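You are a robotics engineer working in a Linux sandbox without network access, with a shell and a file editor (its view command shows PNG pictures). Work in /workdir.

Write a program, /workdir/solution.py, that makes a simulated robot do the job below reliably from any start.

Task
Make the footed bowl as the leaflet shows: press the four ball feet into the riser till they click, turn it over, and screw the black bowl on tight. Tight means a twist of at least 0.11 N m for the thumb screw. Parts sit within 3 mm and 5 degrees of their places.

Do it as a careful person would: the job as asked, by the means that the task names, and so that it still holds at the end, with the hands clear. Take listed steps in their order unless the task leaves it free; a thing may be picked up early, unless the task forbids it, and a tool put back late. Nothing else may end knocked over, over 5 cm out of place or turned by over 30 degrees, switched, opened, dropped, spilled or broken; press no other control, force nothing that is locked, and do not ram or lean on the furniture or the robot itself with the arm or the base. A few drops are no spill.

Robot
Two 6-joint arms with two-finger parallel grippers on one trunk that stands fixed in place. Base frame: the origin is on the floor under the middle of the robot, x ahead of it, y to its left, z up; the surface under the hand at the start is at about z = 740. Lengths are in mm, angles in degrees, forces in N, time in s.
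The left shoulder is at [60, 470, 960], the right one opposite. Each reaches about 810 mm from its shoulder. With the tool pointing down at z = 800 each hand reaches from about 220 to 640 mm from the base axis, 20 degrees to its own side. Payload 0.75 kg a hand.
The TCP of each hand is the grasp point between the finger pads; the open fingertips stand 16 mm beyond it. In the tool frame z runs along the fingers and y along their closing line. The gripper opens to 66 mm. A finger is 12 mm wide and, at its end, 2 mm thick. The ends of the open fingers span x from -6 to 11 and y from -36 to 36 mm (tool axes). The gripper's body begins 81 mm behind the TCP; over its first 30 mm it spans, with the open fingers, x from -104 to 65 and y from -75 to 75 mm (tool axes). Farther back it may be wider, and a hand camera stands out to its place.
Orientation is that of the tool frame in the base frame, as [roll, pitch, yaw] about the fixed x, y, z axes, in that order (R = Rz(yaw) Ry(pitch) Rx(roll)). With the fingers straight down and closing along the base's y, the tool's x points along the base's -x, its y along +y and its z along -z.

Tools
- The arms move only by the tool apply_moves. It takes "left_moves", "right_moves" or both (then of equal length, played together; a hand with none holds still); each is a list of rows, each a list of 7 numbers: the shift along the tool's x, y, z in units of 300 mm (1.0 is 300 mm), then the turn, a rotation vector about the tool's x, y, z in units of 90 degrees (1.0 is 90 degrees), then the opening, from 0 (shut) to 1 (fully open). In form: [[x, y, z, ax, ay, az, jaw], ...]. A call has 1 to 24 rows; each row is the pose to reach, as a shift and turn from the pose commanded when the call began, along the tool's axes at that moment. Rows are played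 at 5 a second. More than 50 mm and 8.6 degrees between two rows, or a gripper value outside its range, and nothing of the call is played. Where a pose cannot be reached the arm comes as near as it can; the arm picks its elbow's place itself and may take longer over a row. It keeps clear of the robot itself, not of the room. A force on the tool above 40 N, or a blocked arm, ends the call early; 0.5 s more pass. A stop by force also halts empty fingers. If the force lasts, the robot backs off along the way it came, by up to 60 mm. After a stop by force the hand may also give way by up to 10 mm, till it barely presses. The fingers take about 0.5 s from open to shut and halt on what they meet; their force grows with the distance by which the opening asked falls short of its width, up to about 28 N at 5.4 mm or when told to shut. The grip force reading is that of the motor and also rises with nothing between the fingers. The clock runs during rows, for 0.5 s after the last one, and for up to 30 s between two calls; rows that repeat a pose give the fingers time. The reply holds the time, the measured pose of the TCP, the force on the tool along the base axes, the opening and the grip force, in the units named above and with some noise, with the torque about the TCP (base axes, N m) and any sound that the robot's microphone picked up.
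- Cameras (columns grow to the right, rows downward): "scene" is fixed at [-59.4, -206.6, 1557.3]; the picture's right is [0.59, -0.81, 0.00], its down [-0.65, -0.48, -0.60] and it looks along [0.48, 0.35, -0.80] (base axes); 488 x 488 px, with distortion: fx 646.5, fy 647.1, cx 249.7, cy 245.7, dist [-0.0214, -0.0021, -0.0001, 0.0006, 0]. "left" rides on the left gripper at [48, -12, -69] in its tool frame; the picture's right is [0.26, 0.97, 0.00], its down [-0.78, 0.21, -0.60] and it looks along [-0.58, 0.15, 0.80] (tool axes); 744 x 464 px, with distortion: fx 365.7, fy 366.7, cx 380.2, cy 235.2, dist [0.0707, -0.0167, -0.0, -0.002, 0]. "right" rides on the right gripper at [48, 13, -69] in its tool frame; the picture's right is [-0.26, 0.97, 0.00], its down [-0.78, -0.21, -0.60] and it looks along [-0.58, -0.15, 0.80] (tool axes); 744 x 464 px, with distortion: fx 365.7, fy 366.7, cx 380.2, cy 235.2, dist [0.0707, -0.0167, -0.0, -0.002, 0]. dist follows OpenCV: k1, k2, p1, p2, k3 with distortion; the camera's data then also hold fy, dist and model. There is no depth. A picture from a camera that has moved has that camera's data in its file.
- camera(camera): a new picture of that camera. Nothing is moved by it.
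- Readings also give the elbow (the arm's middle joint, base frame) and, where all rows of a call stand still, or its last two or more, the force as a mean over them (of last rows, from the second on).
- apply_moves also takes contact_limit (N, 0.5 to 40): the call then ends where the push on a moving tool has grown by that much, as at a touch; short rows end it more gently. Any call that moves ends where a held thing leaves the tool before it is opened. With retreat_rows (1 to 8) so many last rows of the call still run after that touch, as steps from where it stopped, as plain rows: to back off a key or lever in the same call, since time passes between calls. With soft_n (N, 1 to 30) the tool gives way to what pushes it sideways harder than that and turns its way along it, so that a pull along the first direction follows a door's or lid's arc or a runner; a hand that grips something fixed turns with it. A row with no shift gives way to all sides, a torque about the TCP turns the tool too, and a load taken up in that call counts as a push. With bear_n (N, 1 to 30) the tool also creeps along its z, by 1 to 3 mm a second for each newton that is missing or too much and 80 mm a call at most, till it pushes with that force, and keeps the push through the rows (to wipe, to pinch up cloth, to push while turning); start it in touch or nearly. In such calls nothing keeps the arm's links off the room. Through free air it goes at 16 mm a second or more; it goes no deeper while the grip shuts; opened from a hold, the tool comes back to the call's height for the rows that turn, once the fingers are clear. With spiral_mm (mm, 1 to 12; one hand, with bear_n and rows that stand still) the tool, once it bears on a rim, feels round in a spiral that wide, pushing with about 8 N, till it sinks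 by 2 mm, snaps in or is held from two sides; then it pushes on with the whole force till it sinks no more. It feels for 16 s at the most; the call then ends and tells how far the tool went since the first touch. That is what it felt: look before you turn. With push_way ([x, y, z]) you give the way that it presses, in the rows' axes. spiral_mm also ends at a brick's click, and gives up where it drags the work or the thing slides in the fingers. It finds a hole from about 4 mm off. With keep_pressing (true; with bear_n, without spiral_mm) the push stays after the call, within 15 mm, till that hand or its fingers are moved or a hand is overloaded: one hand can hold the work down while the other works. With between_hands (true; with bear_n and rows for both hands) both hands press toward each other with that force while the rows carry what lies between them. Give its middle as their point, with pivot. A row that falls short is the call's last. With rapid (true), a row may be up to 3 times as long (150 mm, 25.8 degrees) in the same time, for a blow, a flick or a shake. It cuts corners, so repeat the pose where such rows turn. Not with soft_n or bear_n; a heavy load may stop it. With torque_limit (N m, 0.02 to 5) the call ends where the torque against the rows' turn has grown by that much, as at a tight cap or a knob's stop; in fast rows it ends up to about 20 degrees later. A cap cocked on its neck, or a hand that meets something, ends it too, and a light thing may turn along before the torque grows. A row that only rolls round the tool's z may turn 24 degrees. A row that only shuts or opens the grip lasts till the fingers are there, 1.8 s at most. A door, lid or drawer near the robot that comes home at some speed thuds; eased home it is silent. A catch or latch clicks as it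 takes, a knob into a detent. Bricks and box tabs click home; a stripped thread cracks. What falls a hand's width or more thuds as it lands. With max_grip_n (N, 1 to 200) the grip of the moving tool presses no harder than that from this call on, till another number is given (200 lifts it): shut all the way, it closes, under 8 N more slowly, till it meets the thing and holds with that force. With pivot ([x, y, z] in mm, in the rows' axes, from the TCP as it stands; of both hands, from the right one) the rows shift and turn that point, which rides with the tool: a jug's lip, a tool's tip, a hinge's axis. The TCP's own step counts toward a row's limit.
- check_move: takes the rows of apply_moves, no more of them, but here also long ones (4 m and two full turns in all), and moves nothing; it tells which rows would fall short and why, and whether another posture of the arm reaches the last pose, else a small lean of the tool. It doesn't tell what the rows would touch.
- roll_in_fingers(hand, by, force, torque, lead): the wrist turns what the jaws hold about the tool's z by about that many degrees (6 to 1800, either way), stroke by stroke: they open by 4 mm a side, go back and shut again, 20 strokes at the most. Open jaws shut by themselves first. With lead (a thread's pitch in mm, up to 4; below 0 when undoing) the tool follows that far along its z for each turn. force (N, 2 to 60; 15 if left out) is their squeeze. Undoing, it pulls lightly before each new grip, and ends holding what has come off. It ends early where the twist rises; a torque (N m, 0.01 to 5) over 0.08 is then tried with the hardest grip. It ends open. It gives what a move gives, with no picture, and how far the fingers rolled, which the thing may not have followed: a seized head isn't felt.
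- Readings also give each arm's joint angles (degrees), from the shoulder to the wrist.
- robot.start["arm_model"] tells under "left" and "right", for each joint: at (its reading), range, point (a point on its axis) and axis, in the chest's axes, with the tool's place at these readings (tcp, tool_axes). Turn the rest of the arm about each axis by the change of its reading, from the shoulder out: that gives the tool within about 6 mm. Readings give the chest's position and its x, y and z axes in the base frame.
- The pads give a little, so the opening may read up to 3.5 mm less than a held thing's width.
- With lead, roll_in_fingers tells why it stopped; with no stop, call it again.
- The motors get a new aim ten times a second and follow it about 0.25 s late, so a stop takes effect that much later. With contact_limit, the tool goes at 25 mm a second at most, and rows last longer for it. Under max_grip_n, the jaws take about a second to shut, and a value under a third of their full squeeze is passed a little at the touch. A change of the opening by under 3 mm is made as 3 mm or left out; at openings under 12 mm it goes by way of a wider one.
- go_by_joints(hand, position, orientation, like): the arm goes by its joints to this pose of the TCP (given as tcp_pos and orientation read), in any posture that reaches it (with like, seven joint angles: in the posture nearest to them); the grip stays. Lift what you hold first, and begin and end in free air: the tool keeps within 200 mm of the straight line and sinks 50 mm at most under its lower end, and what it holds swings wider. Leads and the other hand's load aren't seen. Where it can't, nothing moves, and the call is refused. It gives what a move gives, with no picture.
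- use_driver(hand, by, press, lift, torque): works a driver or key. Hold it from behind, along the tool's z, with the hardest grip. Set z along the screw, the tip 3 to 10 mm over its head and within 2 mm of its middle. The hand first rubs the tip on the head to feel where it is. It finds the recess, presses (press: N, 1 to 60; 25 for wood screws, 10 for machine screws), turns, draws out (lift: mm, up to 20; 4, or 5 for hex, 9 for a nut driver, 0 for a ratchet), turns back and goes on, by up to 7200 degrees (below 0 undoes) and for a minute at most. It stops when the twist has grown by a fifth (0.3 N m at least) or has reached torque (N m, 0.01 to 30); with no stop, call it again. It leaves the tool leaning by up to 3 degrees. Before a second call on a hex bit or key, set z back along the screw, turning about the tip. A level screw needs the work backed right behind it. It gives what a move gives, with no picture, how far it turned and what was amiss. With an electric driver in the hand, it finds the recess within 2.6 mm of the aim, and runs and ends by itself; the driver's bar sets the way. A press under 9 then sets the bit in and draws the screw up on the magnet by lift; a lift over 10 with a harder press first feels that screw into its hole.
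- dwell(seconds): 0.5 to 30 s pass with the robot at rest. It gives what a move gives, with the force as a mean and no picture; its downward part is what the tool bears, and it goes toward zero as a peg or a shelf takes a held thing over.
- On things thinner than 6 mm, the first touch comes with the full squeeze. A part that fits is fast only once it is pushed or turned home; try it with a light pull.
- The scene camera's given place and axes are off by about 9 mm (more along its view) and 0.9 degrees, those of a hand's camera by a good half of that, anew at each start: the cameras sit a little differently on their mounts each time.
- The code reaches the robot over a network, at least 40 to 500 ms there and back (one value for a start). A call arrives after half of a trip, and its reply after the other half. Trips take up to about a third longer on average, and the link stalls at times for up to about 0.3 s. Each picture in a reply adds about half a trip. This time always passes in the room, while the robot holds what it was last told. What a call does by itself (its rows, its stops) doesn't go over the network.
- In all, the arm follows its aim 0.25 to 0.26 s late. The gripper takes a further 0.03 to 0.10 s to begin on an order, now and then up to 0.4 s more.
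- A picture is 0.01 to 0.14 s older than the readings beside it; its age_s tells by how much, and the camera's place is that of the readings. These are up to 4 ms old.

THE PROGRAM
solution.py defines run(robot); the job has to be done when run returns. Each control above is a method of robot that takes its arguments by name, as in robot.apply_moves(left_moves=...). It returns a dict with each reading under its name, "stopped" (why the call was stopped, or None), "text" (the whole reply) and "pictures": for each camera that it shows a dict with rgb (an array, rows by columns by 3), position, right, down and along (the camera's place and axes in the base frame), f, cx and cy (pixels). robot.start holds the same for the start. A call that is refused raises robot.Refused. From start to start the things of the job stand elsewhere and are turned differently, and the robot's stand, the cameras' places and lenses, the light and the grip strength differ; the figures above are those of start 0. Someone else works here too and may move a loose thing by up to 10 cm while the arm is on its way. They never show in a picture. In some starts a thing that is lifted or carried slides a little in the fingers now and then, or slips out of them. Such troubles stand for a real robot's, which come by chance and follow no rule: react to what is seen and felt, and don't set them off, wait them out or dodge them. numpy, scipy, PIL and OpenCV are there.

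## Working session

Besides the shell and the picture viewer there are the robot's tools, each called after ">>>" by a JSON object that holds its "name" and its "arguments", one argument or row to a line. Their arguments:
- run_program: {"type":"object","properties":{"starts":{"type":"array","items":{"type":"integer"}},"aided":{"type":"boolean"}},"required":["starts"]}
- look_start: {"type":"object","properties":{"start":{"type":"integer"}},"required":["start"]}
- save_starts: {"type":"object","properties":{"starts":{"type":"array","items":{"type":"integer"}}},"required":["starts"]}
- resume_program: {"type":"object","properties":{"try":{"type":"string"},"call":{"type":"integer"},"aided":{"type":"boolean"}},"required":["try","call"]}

Start 0 reads:
time: 0.0
left_tcp_pos: [370.1, 195.5, 1031.0]
left_orientation: [179.1, -0.9, 179.9]
left_wrist_force: [-0.1, 0.1, -0.4]
left_moment: [0.02, 0.02, 0.04]
left_width: 66.0
left_grip_force: 0.0
left_joint angles: [41.6, 11.6, 0.0, 80.6, 0.0, 89.1, 41.4]
left_elbow: [149.1, 391.1, 1241.9]
right_tcp_pos: [325.3, -137.1, 1029.8]
right_orientation: [-179.0, -0.8, -179.8]
right_wrist_force: [-0.8, -0.2, 0.5]
right_moment: [-0.02, -0.02, -0.01]
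right_width: 66.0
right_grip_force: 0.1
right_joint angles: [51.4, 14.0, 0.0, 77.4, 0.1, 89.9, 51.2]
right_elbow: [141.1, -368.0, 1237.1]
chest position: [-0.0, 0.1, 960.1]
chest axes: [[1.0, 0.0, 0.0], [0.0, 1.0, 0.0], [0.0, 0.0, 1.0]]
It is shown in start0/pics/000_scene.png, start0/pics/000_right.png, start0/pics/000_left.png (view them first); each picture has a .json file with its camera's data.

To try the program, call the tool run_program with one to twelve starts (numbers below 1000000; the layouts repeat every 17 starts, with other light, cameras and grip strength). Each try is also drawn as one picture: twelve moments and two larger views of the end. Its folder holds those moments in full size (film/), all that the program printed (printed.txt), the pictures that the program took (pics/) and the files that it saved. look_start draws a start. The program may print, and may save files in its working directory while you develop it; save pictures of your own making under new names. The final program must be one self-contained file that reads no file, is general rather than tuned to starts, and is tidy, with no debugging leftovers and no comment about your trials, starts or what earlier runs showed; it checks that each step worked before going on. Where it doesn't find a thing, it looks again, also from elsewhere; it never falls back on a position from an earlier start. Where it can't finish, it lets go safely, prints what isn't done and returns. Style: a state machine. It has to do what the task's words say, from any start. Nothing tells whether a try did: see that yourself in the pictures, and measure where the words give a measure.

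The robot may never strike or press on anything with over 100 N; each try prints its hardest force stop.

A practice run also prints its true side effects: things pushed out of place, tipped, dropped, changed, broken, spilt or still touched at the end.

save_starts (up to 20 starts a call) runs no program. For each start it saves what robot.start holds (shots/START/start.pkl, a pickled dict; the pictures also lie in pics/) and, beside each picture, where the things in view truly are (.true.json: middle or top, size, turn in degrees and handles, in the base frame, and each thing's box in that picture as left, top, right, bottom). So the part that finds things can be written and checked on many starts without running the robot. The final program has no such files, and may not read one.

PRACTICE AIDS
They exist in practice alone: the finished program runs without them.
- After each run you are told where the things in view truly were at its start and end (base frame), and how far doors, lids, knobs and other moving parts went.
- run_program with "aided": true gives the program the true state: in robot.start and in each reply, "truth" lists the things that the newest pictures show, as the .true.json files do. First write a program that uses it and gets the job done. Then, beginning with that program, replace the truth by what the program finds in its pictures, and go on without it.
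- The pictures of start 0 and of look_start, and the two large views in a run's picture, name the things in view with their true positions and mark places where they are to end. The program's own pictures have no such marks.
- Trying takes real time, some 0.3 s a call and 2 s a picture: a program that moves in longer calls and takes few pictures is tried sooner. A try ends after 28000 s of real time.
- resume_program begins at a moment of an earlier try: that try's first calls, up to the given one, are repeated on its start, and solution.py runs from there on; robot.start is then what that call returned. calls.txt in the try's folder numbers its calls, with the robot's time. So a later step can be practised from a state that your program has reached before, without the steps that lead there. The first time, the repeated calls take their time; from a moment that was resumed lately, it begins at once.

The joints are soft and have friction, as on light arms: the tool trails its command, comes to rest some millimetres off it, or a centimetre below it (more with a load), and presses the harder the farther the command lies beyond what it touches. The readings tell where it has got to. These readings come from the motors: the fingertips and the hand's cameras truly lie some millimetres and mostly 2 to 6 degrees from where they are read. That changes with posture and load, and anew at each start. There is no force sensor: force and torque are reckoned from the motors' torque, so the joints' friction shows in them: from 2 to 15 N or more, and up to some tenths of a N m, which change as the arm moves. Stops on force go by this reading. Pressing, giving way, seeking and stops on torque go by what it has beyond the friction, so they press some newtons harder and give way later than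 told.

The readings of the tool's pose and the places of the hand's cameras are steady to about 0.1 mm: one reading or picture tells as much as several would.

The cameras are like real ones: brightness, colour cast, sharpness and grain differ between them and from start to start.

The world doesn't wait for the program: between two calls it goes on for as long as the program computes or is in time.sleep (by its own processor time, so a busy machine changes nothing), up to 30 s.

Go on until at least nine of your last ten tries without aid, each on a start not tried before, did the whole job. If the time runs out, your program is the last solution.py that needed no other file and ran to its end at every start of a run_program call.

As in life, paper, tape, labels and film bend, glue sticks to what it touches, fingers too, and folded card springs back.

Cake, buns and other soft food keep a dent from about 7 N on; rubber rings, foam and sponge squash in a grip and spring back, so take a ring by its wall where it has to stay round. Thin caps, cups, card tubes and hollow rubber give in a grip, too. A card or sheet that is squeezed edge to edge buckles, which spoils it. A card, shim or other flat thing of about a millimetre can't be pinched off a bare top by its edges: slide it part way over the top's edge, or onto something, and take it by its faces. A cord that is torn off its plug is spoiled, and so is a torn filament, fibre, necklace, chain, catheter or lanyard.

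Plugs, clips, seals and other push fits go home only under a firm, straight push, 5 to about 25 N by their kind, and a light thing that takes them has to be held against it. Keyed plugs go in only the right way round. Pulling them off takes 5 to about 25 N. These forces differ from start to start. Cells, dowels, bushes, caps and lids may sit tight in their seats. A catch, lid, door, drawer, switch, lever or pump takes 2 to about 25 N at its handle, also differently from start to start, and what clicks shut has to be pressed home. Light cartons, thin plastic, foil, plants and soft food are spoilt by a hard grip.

```bash
cd /workdir; ls -laR . | head -50; cat start0/pics/*.json; nproc; free -g; python3 -V
```

```text
.:
total 16
drwxr-xr-x  4 agent agent 4096 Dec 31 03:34 .
drwxr-xr-x 22 root  root  4096 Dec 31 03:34 ..
drwxr-xr-x  2 agent agent 4096 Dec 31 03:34 pics
drwxr-xr-x  3 agent agent 4096 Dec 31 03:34 start0

./pics:
total 8
drwxr-xr-x 2 agent agent 4096 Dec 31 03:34 .
drwxr-xr-x 4 agent agent 4096 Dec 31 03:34 ..

./start0:
total 12
drwxr-xr-x 3 agent agent 4096 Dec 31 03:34 .
drwxr-xr-x 4 agent agent 4096 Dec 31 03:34 ..
drwxr-xr-x 2 agent agent 4096 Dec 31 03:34 pics

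./start0/pics:
total 1200
drwxr-xr-x 2 agent agent   4096 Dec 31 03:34 .
drwxr-xr-x 3 agent agent   4096 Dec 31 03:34 ..
-rw-r--r-- 1 agent agent    270 Jan  1  1970 000_left.json
-rw-r--r-- 1 agent agent 366460 Jan  1  1970 000_left.png
-rw-r--r-- 1 agent agent    275 Jan  1  1970 000_right.json
-rw-r--r-- 1 agent agent 450828 Jan  1  1970 000_right.png
-rw-r--r-- 1 agent agent    276 Jan  1  1970 000_scene.json
-rw-r--r-- 1 agent agent 382232 Jan  1  1970 000_scene.png
{"position": [323.0, 181.8, 1100.4], "right": [-0.2539, 0.967, 0.0186], "down": [0.7845, 0.1947, 0.5889], "along": [0.5659, 0.1642, -0.808], "f": 365.7, "cx": 380.2, "cy": 235.2, "fy": 366.7, "dist": [0.0707, -0.0167, -0.0, -0.002, 0], "model": "radial", "age_s": 0.032}{"position": [278.7, -123.9, 1099.5], "right": [0.2521, 0.9675, -0.0195], "down": [0.7847, -0.1926, 0.5892], "along": [0.5663, -0.1639, -0.8077], "f": 365.7, "cx": 380.2, "cy": 235.2, "fy": 366.7, "dist": [0.0707, -0.0167, -0.0, -0.002, 0], "model": "radial", "age_s": 0.025}{"position": [-59.4, -206.6, 1557.3], "right": [0.593, -0.8052, 0.0], "down": [-0.6453, -0.4752, -0.5982], "along": [0.4817, 0.3547, -0.8013], "f": 646.5, "cx": 249.7, "cy": 245.7, "fy": 647.1, "dist": [-0.0214, -0.0021, -0.0001, 0.0006, 0], "model": "radial", "age_s": 0.086}2
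               total        used        free      shared  buff/cache   available
Mem:               3           0           3           0           0           3
Swap:              0           0           0
Python 3.13.15
```

View /workdir/start0/pics/000_scene.png

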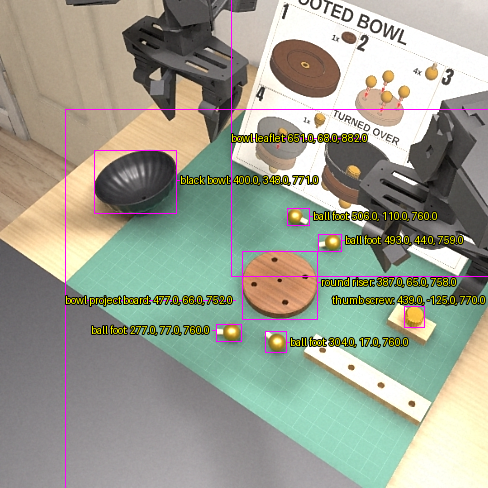

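View /workdir/start0/pics/000_right.png

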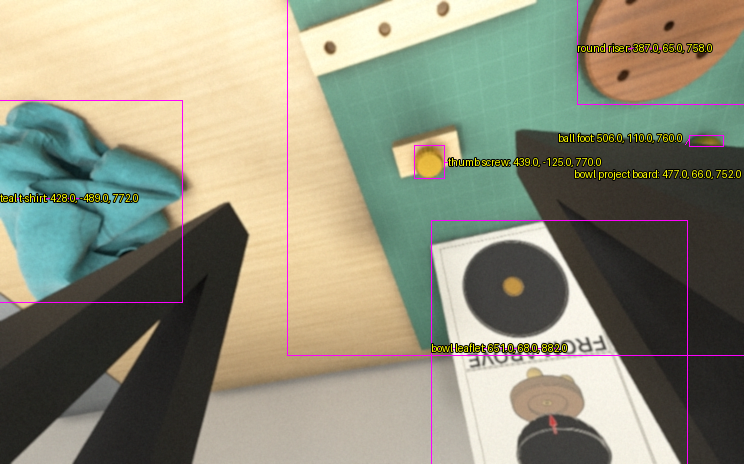

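View /workdir/start0/pics/000_left.png

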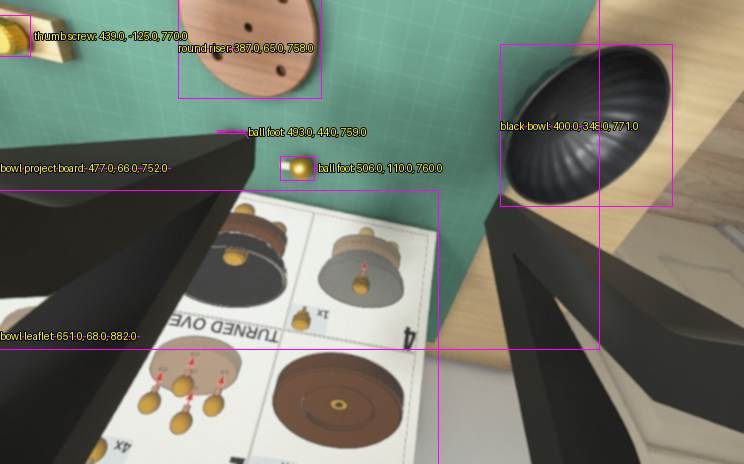

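>>> {"name": "save_starts", "arguments": {
  "starts": [0,1,2,3,4,5,6,7,8,9,10,11,12,13,14,15,16]
}}

```text
shots/0: start.pkl, pics/000_scene.true.json, pics/000_right.true.json, pics/000_left.true.json
shots/1: start.pkl, pics/000_scene.true.json, pics/000_right.true.json, pics/000_left.true.json
shots/2: start.pkl, pics/000_scene.true.json, pics/000_right.true.json, pics/000_left.true.json
shots/3: start.pkl, pics/000_scene.true.json, pics/000_right.true.json, pics/000_left.true.json
shots/4: start.pkl, pics/000_scene.true.json, pics/000_right.true.json, pics/000_left.true.json
shots/5: start.pkl, pics/000_scene.true.json, pics/000_right.true.json, pics/000_left.true.json
shots/6: start.pkl, pics/000_scene.true.json, pics/000_right.true.json, pics/000_left.true.json
shots/7: start.pkl, pics/000_scene.true.json, pics/000_right.true.json, pics/000_left.true.json
shots/8: start.pkl, pics/000_scene.true.json, pics/000_right.true.json, pics/000_left.true.json
shots/9: start.pkl, pics/000_scene.true.json, pics/000_right.true.json, pics/000_left.true.json
shots/10: start.pkl, pics/000_scene.true.json, pics/000_right.true.json, pics/000_left.true.json
shots/11: start.pkl, pics/000_scene.true.json, pics/000_right.true.json, pics/000_left.true.json
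shots/12: start.pkl, pics/000_scene.true.json, pics/000_right.true.json, pics/000_left.true.json
shots/13: start.pkl, pics/000_scene.true.json, pics/000_right.true.json, pics/000_left.true.json
shots/14: start.pkl, pics/000_scene.true.json, pics/000_right.true.json, pics/000_left.true.json
shots/15: start.pkl, pics/000_scene.true.json, pics/000_right.true.json, pics/000_left.true.json
shots/16: start.pkl, pics/000_scene.true.json, pics/000_right.true.json, pics/000_left.true.json
```

>>> {"name": "look_start", "arguments": {
  "start": 1
}}

```text
time: 0.0
left_tcp_pos: [413.5, 419.3, 1038.1]
left_orientation: [179.9, -1.2, -180.0]
left_wrist_force: [0.3, -0.2, 0.5]
left_moment: [0.0, -0.02, -0.01]
left_width: 66.0
left_grip_force: 0.1
left_joint angles: [8.1, 0.5, 0.0, 93.6, 0.0, 87.2, 8.0]
left_elbow: [122.0, 461.1, 1259.0]
right_tcp_pos: [347.2, -50.1, 960.6]
right_orientation: [-178.9, -0.8, -179.6]
right_wrist_force: [-1.5, -0.3, 0.8]
right_moment: [0.0, -0.01, -0.01]
right_width: 66.0
right_grip_force: 0.0
right_joint angles: [55.6, 33.2, 0.0, 60.3, 0.1, 87.9, 55.1]
right_elbow: [181.0, -293.0, 1178.0]
chest position: [-0.0, -0.1, 959.8]
chest axes: [[1.0, 0.0, 0.0], [0.0, 1.0, 0.0], [0.0, 0.0, 1.0]]
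pictures: runs/002_start1/pics/000_scene.png, runs/002_start1/pics/000_right.png, runs/002_start1/pics/000_left.png
```

```bash
cd /workdir; ls shots/0 shots/0/pics; cat shots/0/pics/000_scene.true.json; echo; python3 -c "
import pickle
d=pickle.load(open('shots/0/start.pkl','rb'))
for k,v in d.items():
    if k=='pictures':
        for c,p in v.items(): print(c,{a:(b if a!='rgb' else b.shape) for a,b in p.items()})
    else: print(k,':',v)
"; pip list 2>/dev/null
```

```text
shots/0:
pics
start.pkl

shots/0/pics:
000_left.json
000_left.png
000_left.true.json
000_right.json
000_right.png
000_right.true.json
000_scene.json
000_scene.png
000_scene.true.json
{"time_s": 0.0, "things": [{"name": "round riser", "centre": [387.0, 65.0, 758.0], "size": [110.0, 110.0, 18.0], "yaw": -89.0, "tilt": 0, "foot_top_z": [749.0, 767.0], "box": [242, 251, 317, 319]}, {"name": "black bowl", "centre": [400.0, 348.0, 771.0], "size": [136.0, 136.0, 50.0], "yaw": -84.0, "tilt": 14, "foot_top_z": [729.0, 813.0], "box": [94, 150, 176, 213]}, {"name": "ball foot", "centre": [506.0, 110.0, 760.0], "size": [25.0, 25.0, 34.0], "yaw": -142.0, "tilt": 81, "foot_top_z": [742.0, 778.0], "box": [287, 208, 309, 225]}, {"name": "ball foot", "centre": [493.0, 44.0, 759.0], "size": [25.0, 25.0, 34.0], "yaw": 54.0, "tilt": 66, "foot_top_z": [736.0, 782.0], "box": [318, 234, 341, 251]}, {"name": "ball foot", "centre": [304.0, 17.0, 760.0], "size": [25.0, 25.0, 34.0], "yaw": 138.0, "tilt": 81, "foot_top_z": [742.0, 778.0], "box": [265, 331, 286, 352]}, {"name": "ball foot", "centre": [277.0, 77.0, 760.0], "size": [25.0, 25.0, 34.0], "yaw": 179.0, "tilt": 81, "foot_top_z": [742.0, 778.0], "box": [216, 324, 241, 341]}, {"name": "thumb screw", "centre": [439.0, -125.0, 770.0], "size": [26.0, 26.0, 34.0], "yaw":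 -89.0, "tilt": 180, "foot_top_z": [753.0, 787.0], "box": [404, 306, 424, 327]}, {"name": "bowl project board", "centre": [477.0, 66.0, 752.0], "size": [535.0, 560.0, 25.0], "yaw": -89.0, "tilt": 0, "foot_top_z": [740.0, 765.0], "box": [65, 109, 501, 496]}, {"name": "bowl leaflet", "centre": [651.0, 68.0, 882.0], "size": [420.0, 193.0, 265.0], "yaw": -89.0, "tilt": 0, "foot_top_z": [749.0, 1014.0], "box": [231, -5, 501, 276]}, {"name": "teal t-shirt", "centre": [428.0, -489.0, 772.0], "corners": [[306.0, -468.0, 741.0], [395.0, -577.0, 758.0], [537.0, -504.0, 769.0], [414.0, -379.0, 753.0]], "top_z": 838.0, "own_corners": [[403.0, -516.0, 741.0], [413.0, -457.0, 741.0], [398.0, -398.0, 741.0], [472.0, -533.0, 741.0]], "lies_open": 0.19, "neck": [443.0, -465.0, 801.0]}]}
stopped : None
text : time: 0.0
left_tcp_pos: [370.1, 195.5, 1031.0]
left_orientation: [179.1, -0.9, 179.9]
left_wrist_force: [-0.1, 0.1, -0.4]
left_moment: [0.02, 0.02, 0.04]
left_width: 66.0
left_grip_force: 0.0
left_joint angles: [41.6, 11.6, 0.0, 80.6, 0.0, 89.1, 41.4]
left_elbow: [149.1, 391.1, 1241.9]
right_tcp_pos: [325.3, -137.1, 1029.8]
right_orientation: [-179.0, -0.8, -179.8]
right_wrist_force: [-0.8, -0.2, 0.5]
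right_moment: [-0.02, -0.02, -0.01]
right_width: 66.0
right_grip_force: 0.1
right_joint angles: [51.4, 14.0, 0.0, 77.4, 0.1, 89.9, 51.2]
right_elbow: [141.1, -368.0, 1237.1]
chest position: [-0.0, 0.1, 960.1]
chest axes: [[1.0, 0.0, 0.0], [0.0, 1.0, 0.0], [0.0, 0.0, 1.0]]
time : 0.0
left_tcp_pos : [370.1, 195.5, 1031.0]
left_orientation : [179.1, -0.9, 179.9]
left_wrist_force : [-0.1, 0.1, -0.4]
left_moment : [0.02, 0.02, 0.04]
left_width : 66.0
left_grip_force : 0.0
left_joint angles : [41.6, 11.6, 0.0, 80.6, 0.0, 89.1, 41.4]
left_elbow : [149.1, 391.1, 1241.9]
right_tcp_pos : [325.3, -137.1, 1029.8]
right_orientation : [-179.0, -0.8, -179.8]
right_wrist_force : [-0.8, -0.2, 0.5]
right_moment : [-0.02, -0.02, -0.01]
right_width : 66.0
right_grip_force : 0.1
right_joint angles : [51.4, 14.0, 0.0, 77.4, 0.1, 89.9, 51.2]
right_elbow : [141.1, -368.0, 1237.1]
chest position : [-0.0, 0.1, 960.1]
chest axes : [[1.0, 0.0, 0.0], [0.0, 1.0, 0.0], [0.0, 0.0, 1.0]]
scene {'position': array([ -59.4, -206.6, 1557.3]), 'right': array([ 0.593 , -0.8052,  0.    ]), 'down': array([-0.6453, -0.4752, -0.5982]), 'along': array([ 0.4817,  0.3547, -0.8013]), 'f': 646.5, 'cx': 249.7, 'cy': 245.7, 'fy': 647.1, 'dist': array([-0.0214, -0.0021, -0.0001,  0.0006,  0.    ]), 'model': 'radial', 'age_s': 0.086, 'rgb': (488, 488, 3)}
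right {'position': array([ 278.7, -123.9, 1099.5]), 'right': array([ 0.2521,  0.9675, -0.0195]), 'down': array([ 0.7847, -0.1926,  0.5892]), 'along': array([ 0.5663, -0.1639, -0.8077]), 'f': 365.7, 'cx': 380.2, 'cy': 235.2, 'fy': 366.7, 'dist': array([ 0.0707, -0.0167, -0.    , -0.002 ,  0.    ]), 'model': 'radial', 'age_s': 0.025, 'rgb': (464, 744, 3)}
left {'position': array([ 323. ,  181.8, 1100.4]), 'right': array([-0.2539,  0.967 ,  0.0186]), 'down': array([0.7845, 0.1947, 0.5889]), 'along': array([ 0.5659,  0.1642, -0.808 ]), 'f': 365.7, 'cx': 380.2, 'cy': 235.2, 'fy': 366.7, 'dist': array([ 0.0707, -0.0167, -0.    , -0.002 ,  0.    ]), 'model': 'radial', 'age_s': 0.032, 'rgb': (464, 744, 3)}
arm_model : {'left': {'at': [41.55, 11.6, 0.0, 80.56, -0.05, 89.09, 41.36], 'range': [[-175.0, 175.0], [-104.0, 70.0], [0.0, 0.0], [2.0, 178.0], [-175.0, 175.0], [-105.0, 126.0], [-175.0, 175.0]], 'point': [[60.0, 470.0, -48.1], [60.0, 470.0, 0.0], [60.0, 470.0, 0.0], [148.8, 391.3, 281.9], [298.3, 258.7, 274.4], [373.1, 192.4, 270.6], [371.5, 194.0, 165.9]], 'axis': [[0.0, 0.0, -1.0], [0.6633, 0.7483, 0.0], [0.0, 0.0, 0.0], [0.6633, 0.7483, 0.0], [-0.7478, 0.6629, 0.0376], [0.6634, 0.7483, 0.0008], [0.0156, -0.015, 0.9998]], 'slides': [False, False, False, False, False, False, False], 'tcp': [370.1, 195.4, 70.9], 'tool_axes': [[-0.9999, 0.0026, 0.0149], [0.0028, 0.9999, 0.0149], [-0.0149, 0.015, -0.9998]]}, 'right': {'at': [51.42, 13.99, 0.0, 77.4, 0.06, 89.91, 51.16], 'range': [[-175.0, 175.0], [-104.0, 70.0], [0.0, 0.0], [2.0, 178.0], [-175.0, 175.0], [-105.0, 126.0], [-175.0, 175.0]], 'point': [[60.0, -470.0, -48.0], [60.0, -470.0, 0.0], [60.0, -470.0, 0.0], [141.3, -368.1, 276.7], [265.9, -211.8, 271.8], [328.3, -133.7, 269.4], [326.7, -135.5, 164.7]], 'axis': [[0.0, 0.0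, 1.0], [-0.7817, 0.6236, 0.0], [0.0, 0.0, 0.0], [-0.7817, 0.6236, 0.0], [0.6234, 0.7815, -0.0243], [-0.7817, 0.6236, 0.001], [-0.015, -0.0172, -0.9997]], 'slides': [False, False, False, False, False, False, False], 'tcp': [325.4, -137.1, 69.7], 'tool_axes': [[-0.9999, -0.0036, 0.0143], [-0.0038, 0.9998, -0.0172], [-0.0142, -0.0172, -0.9998]]}}
```

View /workdir/runs/002_start1/pics/000_scene.png

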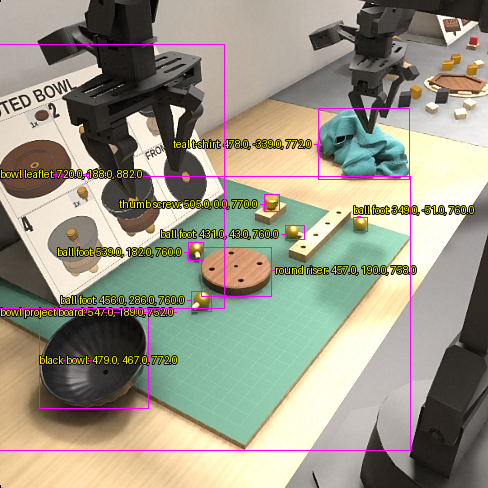

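```bash
cd /workdir; mkdir -p tmp; cat > tmp/mont.py <<'E'
import pickle, json, numpy as np, cv2
ims=[]
for s in range(17):
    d=pickle.load(open(f'shots/{s}/start.pkl','rb'))
    p=d['pictures']['scene']
    im=p['rgb'][:,:,::-1].copy()
    print(s, im.shape, np.round(p['position']), p['f'], 'L',d['left_tcp_pos'],'R',d['right_tcp_pos'], d['chest position'], d['pictures']['left']['rgb'].shape, d['pictures']['left']['f'])
    th={}
    for c in ['scene','left','right']:
        for t in json.load(open(f'shots/{s}/pics/000_{c}.true.json'))['things']:
            th[(t['name'],tuple(t.get('centre')))]=t
    for k in sorted(th): print('    ',k,th[k].get('yaw'),th[k].get('tilt'),th[k].get('size'))
    cv2.putText(im,str(s),(5,25),0,1,(0,0,255),2)
    ims.append(cv2.resize(im,(488,488)))
ims+= [np.zeros_like(ims[0])]
for k in range(3):
    a=ims[k*6:k*6+6]
    cv2.imwrite(f'tmp/m{k}.png',np.vstack([np.hstack(a[:3]),np.hstack(a[3:])]))
E
python3 tmp/mont.py
```

```text
0 (488, 488, 3) [ -59. -207. 1557.] 646.5 L [370.1, 195.5, 1031.0] R [325.3, -137.1, 1029.8] [-0.0, 0.1, 960.1] (464, 744, 3) 365.7
     ('ball foot', (277.0, 77.0, 760.0)) 179.0 81 [25.0, 25.0, 34.0]
     ('ball foot', (304.0, 17.0, 760.0)) 138.0 81 [25.0, 25.0, 34.0]
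     ('ball foot', (493.0, 44.0, 759.0)) 54.0 66 [25.0, 25.0, 34.0]
     ('ball foot', (506.0, 110.0, 760.0)) -142.0 81 [25.0, 25.0, 34.0]
     ('black bowl', (400.0, 348.0, 771.0)) -84.0 14 [136.0, 136.0, 50.0]
     ('bowl leaflet', (651.0, 68.0, 882.0)) -89.0 0 [420.0, 193.0, 265.0]
     ('bowl project board', (477.0, 66.0, 752.0)) -89.0 0 [535.0, 560.0, 25.0]
     ('round riser', (387.0, 65.0, 758.0)) -89.0 0 [110.0, 110.0, 18.0]
     ('teal t-shirt', (428.0, -489.0, 772.0)) None None None
     ('thumb screw', (439.0, -125.0, 770.0)) -89.0 180 [26.0, 26.0, 34.0]
1 (488, 488, 3) [  38.  826. 1314.] 612.1 L [413.5, 419.3, 1038.1] R [347.2, -50.1, 960.6] [-0.0, -0.1, 959.8] (464, 744, 3) 365.7
     ('ball foot', (349.0, -51.0, 760.0)) -139.0 81 [25.0, 25.0, 34.0]
     ('ball foot', (431.0, 43.0, 760.0)) -115.0 81 [25.0, 25.0, 34.0]
     ('ball foot', (456.0, 286.0, 760.0)) 149.0 81 [25.0, 25.0, 34.0]
     ('ball foot', (539.0, 182.0, 760.0)) -164.0 81 [25.0, 25.0, 34.0]
     ('black bowl', (479.0, 467.0, 772.0)) -17.0 18 [136.0, 136.0, 50.0]
     ('bowl leaflet', (720.0, 188.0, 882.0)) -90.0 0 [420.0, 193.0, 265.0]
     ('bowl project board', (547.0, 189.0, 752.0)) -90.0 0 [535.0, 560.0, 25.0]
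     ('round riser', (457.0, 190.0, 758.0)) -90.0 0 [110.0, 110.0, 18.0]
     ('teal t-shirt', (478.0, -339.0, 772.0)) None None None
     ('thumb screw', (505.0, 0.0, 770.0)) -90.0 180 [26.0, 26.0, 34.0]
2 (488, 488, 3) [ 137.  586. 1543.] 523.2 L [275.5, 90.8, 1077.4] R [324.4, -138.0, 1022.1] [-0.0, -0.1, 960.0] (464, 744, 3) 365.7
     ('ball foot', (332.0, -126.0, 760.0)) 179.0 81 [25.0, 25.0, 34.0]
     ('ball foot', (420.0, -249.0, 750.0)) 102.0 66 [25.0, 25.0, 34.0]
     ('ball foot', (524.0, 163.0, 760.0)) 6.0 81 [25.0, 25.0, 34.0]
     ('ball foot', (579.0, -247.0, 750.0)) 144.0 66 [25.0, 25.0, 34.0]
     ('black bowl', (487.0, 355.0, 772.0)) 174.0 18 [136.0, 136.0, 50.0]
     ('bowl project board', (567.0, 73.0, 752.0)) -94.0 0 [535.0, 560.0, 25.0]
     ('round riser', (477.0, 79.0, 758.0)) -94.0 0 [110.0, 110.0, 18.0]
     ('thumb screw', (514.0, -114.0, 770.0)) -94.0 180 [26.0, 26.0, 34.0]
3 (488, 488, 3) [-110. -330. 1328.] 606.3 L [414.3, 330.4, 1019.0] R [346.8, -60.2, 1022.3] [-0.1, 0.1, 960.1] (464, 744, 3) 365.7
     ('ball foot', (299.0, 165.0, 760.0)) 149.0 81 [25.0, 25.0, 34.0]
     ('ball foot', (341.0, -59.0, 750.0)) -17.0 66 [25.0, 25.0, 34.0]
     ('ball foot', (438.0, 54.0, 760.0)) -3.0 81 [25.0, 25.0, 34.0]
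     ('ball foot', (510.0, 94.0, 760.0)) 174.0 81 [25.0, 25.0, 34.0]
     ('black bowl', (479.0, 452.0, 774.0)) 148.0 0 [136.0, 136.0, 50.0]
     ('bowl leaflet', (701.0, 219.0, 882.0)) -93.0 0 [420.0, 193.0, 265.0]
     ('bowl project board', (527.0, 229.0, 752.0)) -93.0 0 [535.0, 560.0, 25.0]
     ('round riser', (437.0, 235.0, 758.0)) -93.0 0 [110.0, 110.0, 18.0]
     ('teal t-shirt', (478.0, -289.0, 772.0)) None None None
     ('thumb screw', (476.0, 42.0, 770.0)) -93.0 180 [26.0, 26.0, 34.0]
4 (488, 488, 3) [ -46. 1057. 1518.] 646.5 L [357.1, 217.1, 1061.3] R [335.9, -108.6, 1008.8] [-0.1, 0.1, 960.0] (464, 744, 3) 365.7
     ('ball foot', (486.0, -123.0, 750.0)) -177.0 66 [25.0, 25.0, 34.0]
     ('ball foot', (555.0, 80.0, 760.0)) -109.0 81 [25.0, 25.0, 34.0]
     ('ball foot', (560.0, -13.0, 759.0)) -108.0 66 [25.0, 25.0, 34.0]
     ('ball foot', (560.0, 174.0, 760.0)) 79.0 81 [25.0, 25.0, 34.0]
     ('black bowl', (494.0, 419.0, 774.0)) -71.0 0 [136.0, 136.0, 50.0]
     ('bowl leaflet', (736.0, 154.0, 882.0)) -91.0 0 [420.0, 193.0, 265.0]
     ('bowl project board', (562.0, 158.0, 752.0)) -91.0 0 [535.0, 560.0, 25.0]
     ('round riser', (473.0, 160.0, 758.0)) -91.0 0 [110.0, 110.0, 18.0]
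     ('teal t-shirt', (528.0, -289.0, 772.0)) None None None
     ('thumb screw', (518.0, -31.0, 770.0)) -91.0 180 [26.0, 26.0, 34.0]
5 (488, 488, 3) [  65.  764. 1854.] 646.5 L [456.8, 339.3, 1021.1] R [345.8, -61.2, 960.9] [0.1, -0.0, 960.1] (464, 744, 3) 365.7
     ('ball foot', (288.0, -148.0, 750.0)) 46.0 66 [25.0, 25.0, 34.0]
     ('ball foot', (322.0, 396.0, 760.0)) -124.0 81 [25.0, 25.0, 34.0]
     ('ball foot', (359.0, 151.0, 760.0)) 176.0 81 [25.0, 25.0, 34.0]
     ('ball foot', (399.0, -130.0, 751.0)) -32.0 81 [25.0, 25.0, 34.0]
     ('black bowl', (424.0, 391.0, 774.0)) 175.0 0 [136.0, 136.0, 50.0]
     ('bowl leaflet', (646.0, 229.0, 882.0)) -93.0 0 [420.0, 193.0, 265.0]
     ('bowl project board', (472.0, 237.0, 752.0)) -93.0 0 [535.0, 560.0, 25.0]
     ('round riser', (382.0, 242.0, 758.0)) -93.0 0 [110.0, 110.0, 18.0]
     ('teal t-shirt', (428.0, -339.0, 772.0)) None None None
     ('thumb screw', (423.0, 49.0, 770.0)) -93.0 180 [26.0, 26.0, 34.0]
6 (488, 488, 3) [  93.  847. 1376.] 605.7 L [331.9, 255.5, 1084.0] R [348.3, -43.2, 960.8] [0.0, 0.1, 960.1] (464, 744, 3) 365.7
     ('ball foot', (326.0, -57.0, 750.0)) -17.0 66 [25.0, 25.0, 34.0]
     ('ball foot', (407.0, -11.0, 760.0)) -11.0 81 [25.0, 25.0, 34.0]
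     ('ball foot', (511.0, 272.0, 760.0)) 43.0 81 [25.0, 25.0, 34.0]
     ('ball foot', (530.0, 118.0, 760.0)) -53.0 81 [25.0, 25.0, 34.0]
     ('black bowl', (429.0, 403.0, 774.0)) 46.0 0 [136.0, 136.0, 50.0]
     ('bowl leaflet', (655.0, 236.0, 882.0)) -89.0 0 [420.0, 193.0, 265.0]
     ('bowl project board', (481.0, 233.0, 752.0)) -89.0 0 [535.0, 560.0, 25.0]
     ('round riser', (391.0, 232.0, 758.0)) -89.0 0 [110.0, 110.0, 18.0]
     ('teal t-shirt', (428.0, -288.0, 772.0)) None None None
     ('thumb screw', (444.0, 43.0, 770.0)) -89.0 180 [26.0, 26.0, 34.0]
7 (488, 488, 3) [ 215.  853. 1341.] 519.5 L [347.0, 296.2, 1061.9] R [345.2, -67.9, 990.6] [0.1, 0.1, 959.9] (464, 744, 3) 365.7
     ('ball foot', (237.0, -30.0, 760.0)) 65.0 81 [25.0, 25.0, 34.0]
     ('ball foot', (297.0, 258.0, 760.0)) 161.0 81 [25.0, 25.0, 34.0]
     ('ball foot', (392.0, -99.0, 757.0)) 113.0 180 [25.0, 25.0, 34.0]
     ('ball foot', (476.0, 192.0, 760.0)) -131.0 81 [25.0, 25.0, 34.0]
     ('black bowl', (410.0, 377.0, 774.0)) 39.0 0 [136.0, 136.0, 50.0]
     ('bowl leaflet', (643.0, 159.0, 882.0)) -95.0 0 [420.0, 193.0, 265.0]
     ('bowl project board', (470.0, 174.0, 752.0)) -95.0 0 [535.0, 560.0, 25.0]
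     ('round riser', (380.0, 183.0, 758.0)) -95.0 0 [110.0, 110.0, 18.0]
     ('teal t-shirt', (428.0, -389.0, 772.0)) None None None
     ('thumb screw', (413.0, -11.0, 770.0)) -95.0 180 [26.0, 26.0, 34.0]
8 (488, 488, 3) [-382.  709. 2183.] 646.5 L [336.7, 248.6, 1067.0] R [344.6, -72.1, 1009.1] [0.1, 0.0, 960.0] (464, 744, 3) 365.7
     ('ball foot', (334.0, 185.0, 760.0)) 120.0 81 [25.0, 25.0, 34.0]
     ('ball foot', (438.0, -206.0, 757.0)) 160.0 180 [25.0, 25.0, 34.0]
     ('ball foot', (553.0, 192.0, 760.0)) 73.0 81 [25.0, 25.0, 34.0]
     ('ball foot', (569.0, -104.0, 760.0)) -8.0 81 [25.0, 25.0, 34.0]
     ('black bowl', (363.0, 347.0, 774.0)) 98.0 0 [136.0, 136.0, 50.0]
     ('bowl leaflet', (687.0, 155.0, 882.0)) -87.0 0 [420.0, 193.0, 265.0]
     ('bowl project board', (513.0, 146.0, 752.0)) -87.0 0 [535.0, 560.0, 25.0]
     ('round riser', (423.0, 141.0, 758.0)) -87.0 0 [110.0, 110.0, 18.0]
     ('thumb screw', (483.0, -46.0, 770.0)) -87.0 180 [26.0, 26.0, 34.0]
9 (488, 488, 3) [ 127.  745. 1326.] 590.8 L [328.0, 132.5, 1037.8] R [325.9, -135.8, 1044.7] [0.0, 0.1, 960.1] (464, 744, 3) 365.7
     ('ball foot', (285.0, 52.0, 760.0)) -68.0 81 [25.0, 25.0, 34.0]
     ('ball foot', (295.0, -235.0, 751.0)) -95.0 81 [25.0, 25.0, 34.0]
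     ('ball foot', (474.0, -128.0, 760.0)) -47.0 81 [25.0, 25.0, 34.0]
     ('ball foot', (503.0, -29.0, 759.0)) 128.0 66 [25.0, 25.0, 34.0]
     ('black bowl', (444.0, 308.0, 774.0)) 75.0 0 [136.0, 136.0, 50.0]
     ('bowl leaflet', (644.0, 87.0, 882.0)) -91.0 0 [420.0, 193.0, 265.0]
     ('bowl project board', (470.0, 89.0, 752.0)) -91.0 0 [535.0, 560.0, 25.0]
     ('round riser', (380.0, 90.0, 758.0)) -91.0 0 [110.0, 110.0, 18.0]
     ('thumb screw', (428.0, -100.0, 770.0)) -91.0 180 [26.0, 26.0, 34.0]
10 (488, 488, 3) [ 238.  755. 1386.] 563.2 L [387.2, 264.2, 1044.9] R [339.3, -94.4, 1009.0] [0.1, -0.0, 960.0] (464, 744, 3) 365.7
     ('ball foot', (267.0, 57.0, 760.0)) 157.0 81 [25.0, 25.0, 34.0]
     ('ball foot', (334.0, -140.0, 756.0)) -43.0 140 [25.0, 25.0, 34.0]
     ('ball foot', (353.0, -38.0, 760.0)) 152.0 81 [25.0, 25.0, 34.0]
     ('ball foot', (417.0, 17.0, 760.0)) -59.0 81 [25.0, 25.0, 34.0]
     ('black bowl', (452.0, 317.0, 774.0)) -36.0 0 [136.0, 136.0, 50.0]
     ('bowl leaflet', (652.0, 140.0, 882.0)) -94.0 0 [420.0, 193.0, 265.0]
     ('bowl project board', (479.0, 153.0, 752.0)) -94.0 0 [535.0, 560.0, 25.0]
     ('round riser', (389.0, 159.0, 758.0)) -94.0 0 [110.0, 110.0, 18.0]
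     ('teal t-shirt', (428.0, -339.0, 772.0)) None None None
     ('thumb screw', (425.0, -34.0, 770.0)) -94.0 180 [26.0, 26.0, 34.0]
11 (488, 488, 3) [ 187.  754. 1442.] 549.2 L [284.5, 51.1, 1043.4] R [313.9, -162.5, 1046.4] [-0.0, 0.0, 960.0] (464, 744, 3) 365.7
     ('ball foot', (314.0, -226.0, 751.0)) -47.0 81 [25.0, 25.0, 34.0]
     ('ball foot', (324.0, -72.0, 760.0)) -91.0 81 [25.0, 25.0, 34.0]
     ('ball foot', (486.0, -163.0, 760.0)) -179.0 81 [25.0, 25.0, 34.0]
     ('ball foot', (553.0, -169.0, 760.0)) -98.0 81 [25.0, 25.0, 34.0]
     ('black bowl', (447.0, 355.0, 772.0)) 73.0 18 [136.0, 136.0, 50.0]
     ('bowl project board', (520.0, 78.0, 752.0)) -90.0 0 [535.0, 560.0, 25.0]
     ('round riser', (430.0, 78.0, 758.0)) -90.0 0 [110.0, 110.0, 18.0]
     ('teal t-shirt', (478.0, -438.0, 772.0)) None None None
     ('thumb screw', (478.0, -112.0, 770.0)) -90.0 180 [26.0, 26.0, 34.0]
12 (488, 488, 3) [ 174.  364. 1681.] 553.5 L [444.1, 380.3, 992.0] R [340.6, -91.3, 998.8] [-0.0, 0.1, 960.0] (464, 744, 3) 365.7
     ('ball foot', (459.0, 237.0, 760.0)) 74.0 81 [25.0, 25.0, 34.0]
     ('ball foot', (484.0, 90.0, 760.0)) -78.0 81 [25.0, 25.0, 34.0]
     ('ball foot', (510.0, -101.0, 760.0)) 38.0 81 [25.0, 25.0, 34.0]
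     ('ball foot', (517.0, 13.0, 760.0)) -137.0 81 [25.0, 25.0, 34.0]
     ('black bowl', (339.0, 330.0, 774.0)) -164.0 0 [136.0, 136.0, 50.0]
     ('bowl leaflet', (651.0, 116.0, 882.0)) -91.0 0 [420.0, 193.0, 265.0]
     ('bowl project board', (478.0, 120.0, 752.0)) -91.0 0 [535.0, 560.0, 25.0]
     ('round riser', (388.0, 123.0, 758.0)) -91.0 0 [110.0, 110.0, 18.0]
     ('teal t-shirt', (428.0, -389.0, 772.0)) None None None
     ('thumb screw', (433.0, -69.0, 770.0)) -91.0 180 [26.0, 26.0, 34.0]
13 (488, 488, 3) [ 151.  143. 1638.] 481.3 L [348.7, 52.3, 961.2] R [354.2, -220.4, 1001.0] [-0.1, 0.1, 960.2] (464, 744, 3) 365.7
     ('ball foot', (314.0, -30.0, 760.0)) -156.0 81 [25.0, 25.0, 34.0]
     ('ball foot', (472.0, -255.0, 752.0)) -43.0 89 [25.0, 25.0, 34.0]
     ('ball foot', (528.0, 27.0, 760.0)) 114.0 81 [25.0, 25.0, 34.0]
     ('ball foot', (561.0, -89.0, 760.0)) -91.0 81 [25.0, 25.0, 34.0]
     ('black bowl', (372.0, 179.0, 774.0)) -177.0 0 [136.0, 136.0, 50.0]
     ('bowl leaflet', (700.0, 30.0, 882.0)) -89.0 0 [420.0, 193.0, 265.0]
     ('bowl project board', (526.0, 26.0, 752.0)) -89.0 0 [535.0, 560.0, 25.0]
     ('round riser', (436.0, 24.0, 758.0)) -89.0 0 [110.0, 110.0, 18.0]
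     ('teal t-shirt', (478.0, -439.0, 772.0)) None None None
     ('thumb screw', (490.0, -165.0, 770.0)) -89.0 180 [26.0, 26.0, 34.0]
14 (488, 488, 3) [-163. -262. 1522.] 646.5 L [330.2, 352.4, 1015.7] R [350.8, 14.8, 958.7] [0.0, -0.1, 959.9] (464, 744, 3) 365.7
     ('ball foot', (298.0, 182.0, 760.0)) -86.0 81 [25.0, 25.0, 34.0]
     ('ball foot', (424.0, 130.0, 760.0)) -72.0 81 [25.0, 25.0, 34.0]
     ('ball foot', (518.0, -128.0, 750.0)) 98.0 66 [25.0, 25.0, 34.0]
     ('ball foot', (535.0, 23.0, 760.0)) 6.0 81 [25.0, 25.0, 34.0]
     ('black bowl', (431.0, 497.0, 774.0)) 131.0 0 [136.0, 136.0, 50.0]
     ('bowl leaflet', (677.0, 266.0, 882.0)) -91.0 0 [420.0, 193.0, 265.0]
     ('bowl project board', (503.0, 268.0, 752.0)) -91.0 0 [535.0, 560.0, 25.0]
     ('round riser', (413.0, 269.0, 758.0)) -91.0 0 [110.0, 110.0, 18.0]
     ('teal t-shirt', (478.0, -338.0, 772.0)) None None None
     ('thumb screw', (461.0, 78.0, 770.0)) -91.0 180 [26.0, 26.0, 34.0]
15 (488, 488, 3) [ -18.   70. 2042.] 646.5 L [363.1, 206.9, 1023.2] R [277.2, -80.7, 1058.6] [-0.1, -0.0, 960.2] (464, 744, 3) 365.7
     ('ball foot', (304.0, -63.0, 760.0)) -45.0 81 [25.0, 25.0, 34.0]
     ('ball foot', (424.0, -7.0, 760.0)) -140.0 81 [25.0, 25.0, 34.0]
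     ('ball foot', (538.0, 53.0, 760.0)) -128.0 81 [25.0, 25.0, 34.0]
     ('ball foot', (555.0, -28.0, 760.0)) -28.0 81 [25.0, 25.0, 34.0]
     ('black bowl', (427.0, 359.0, 774.0)) 66.0 0 [136.0, 136.0, 50.0]
     ('bowl leaflet', (686.0, 129.0, 882.0)) -90.0 0 [420.0, 193.0, 265.0]
     ('bowl project board', (513.0, 128.0, 752.0)) -90.0 0 [535.0, 560.0, 25.0]
     ('round riser', (423.0, 127.0, 758.0)) -90.0 0 [110.0, 110.0, 18.0]
     ('teal t-shirt', (478.0, -339.0, 772.0)) None None None
     ('thumb screw', (474.0, -62.0, 770.0)) -90.0 180 [26.0, 26.0, 34.0]
16 (488, 488, 3) [ 157. -581. 1492.] 523.2 L [366.1, 200.5, 1030.0] R [277.9, -78.3, 1073.3] [0.1, 0.0, 960.1] (464, 744, 3) 365.7
     ('ball foot', (255.0, -324.0, 751.0)) -21.0 81 [25.0, 25.0, 34.0]
     ('ball foot', (293.0, 212.0, 760.0)) 21.0 81 [25.0, 25.0, 34.0]
     ('ball foot', (410.0, -126.0, 760.0)) -72.0 81 [25.0, 25.0, 34.0]
     ('ball foot', (537.0, -35.0, 760.0)) -32.0 81 [25.0, 25.0, 34.0]
     ('black bowl', (440.0, 272.0, 774.0)) 105.0 0 [136.0, 136.0, 50.0]
     ('bowl leaflet', (657.0, 43.0, 882.0)) -88.0 0 [420.0, 193.0, 265.0]
     ('bowl project board', (484.0, 38.0, 752.0)) -88.0 0 [535.0, 560.0, 25.0]
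     ('round riser', (394.0, 35.0, 758.0)) -88.0 0 [110.0, 110.0, 18.0]
     ('thumb screw', (450.0, -153.0, 770.0)) -88.0 180 [26.0, 26.0, 34.0]
```

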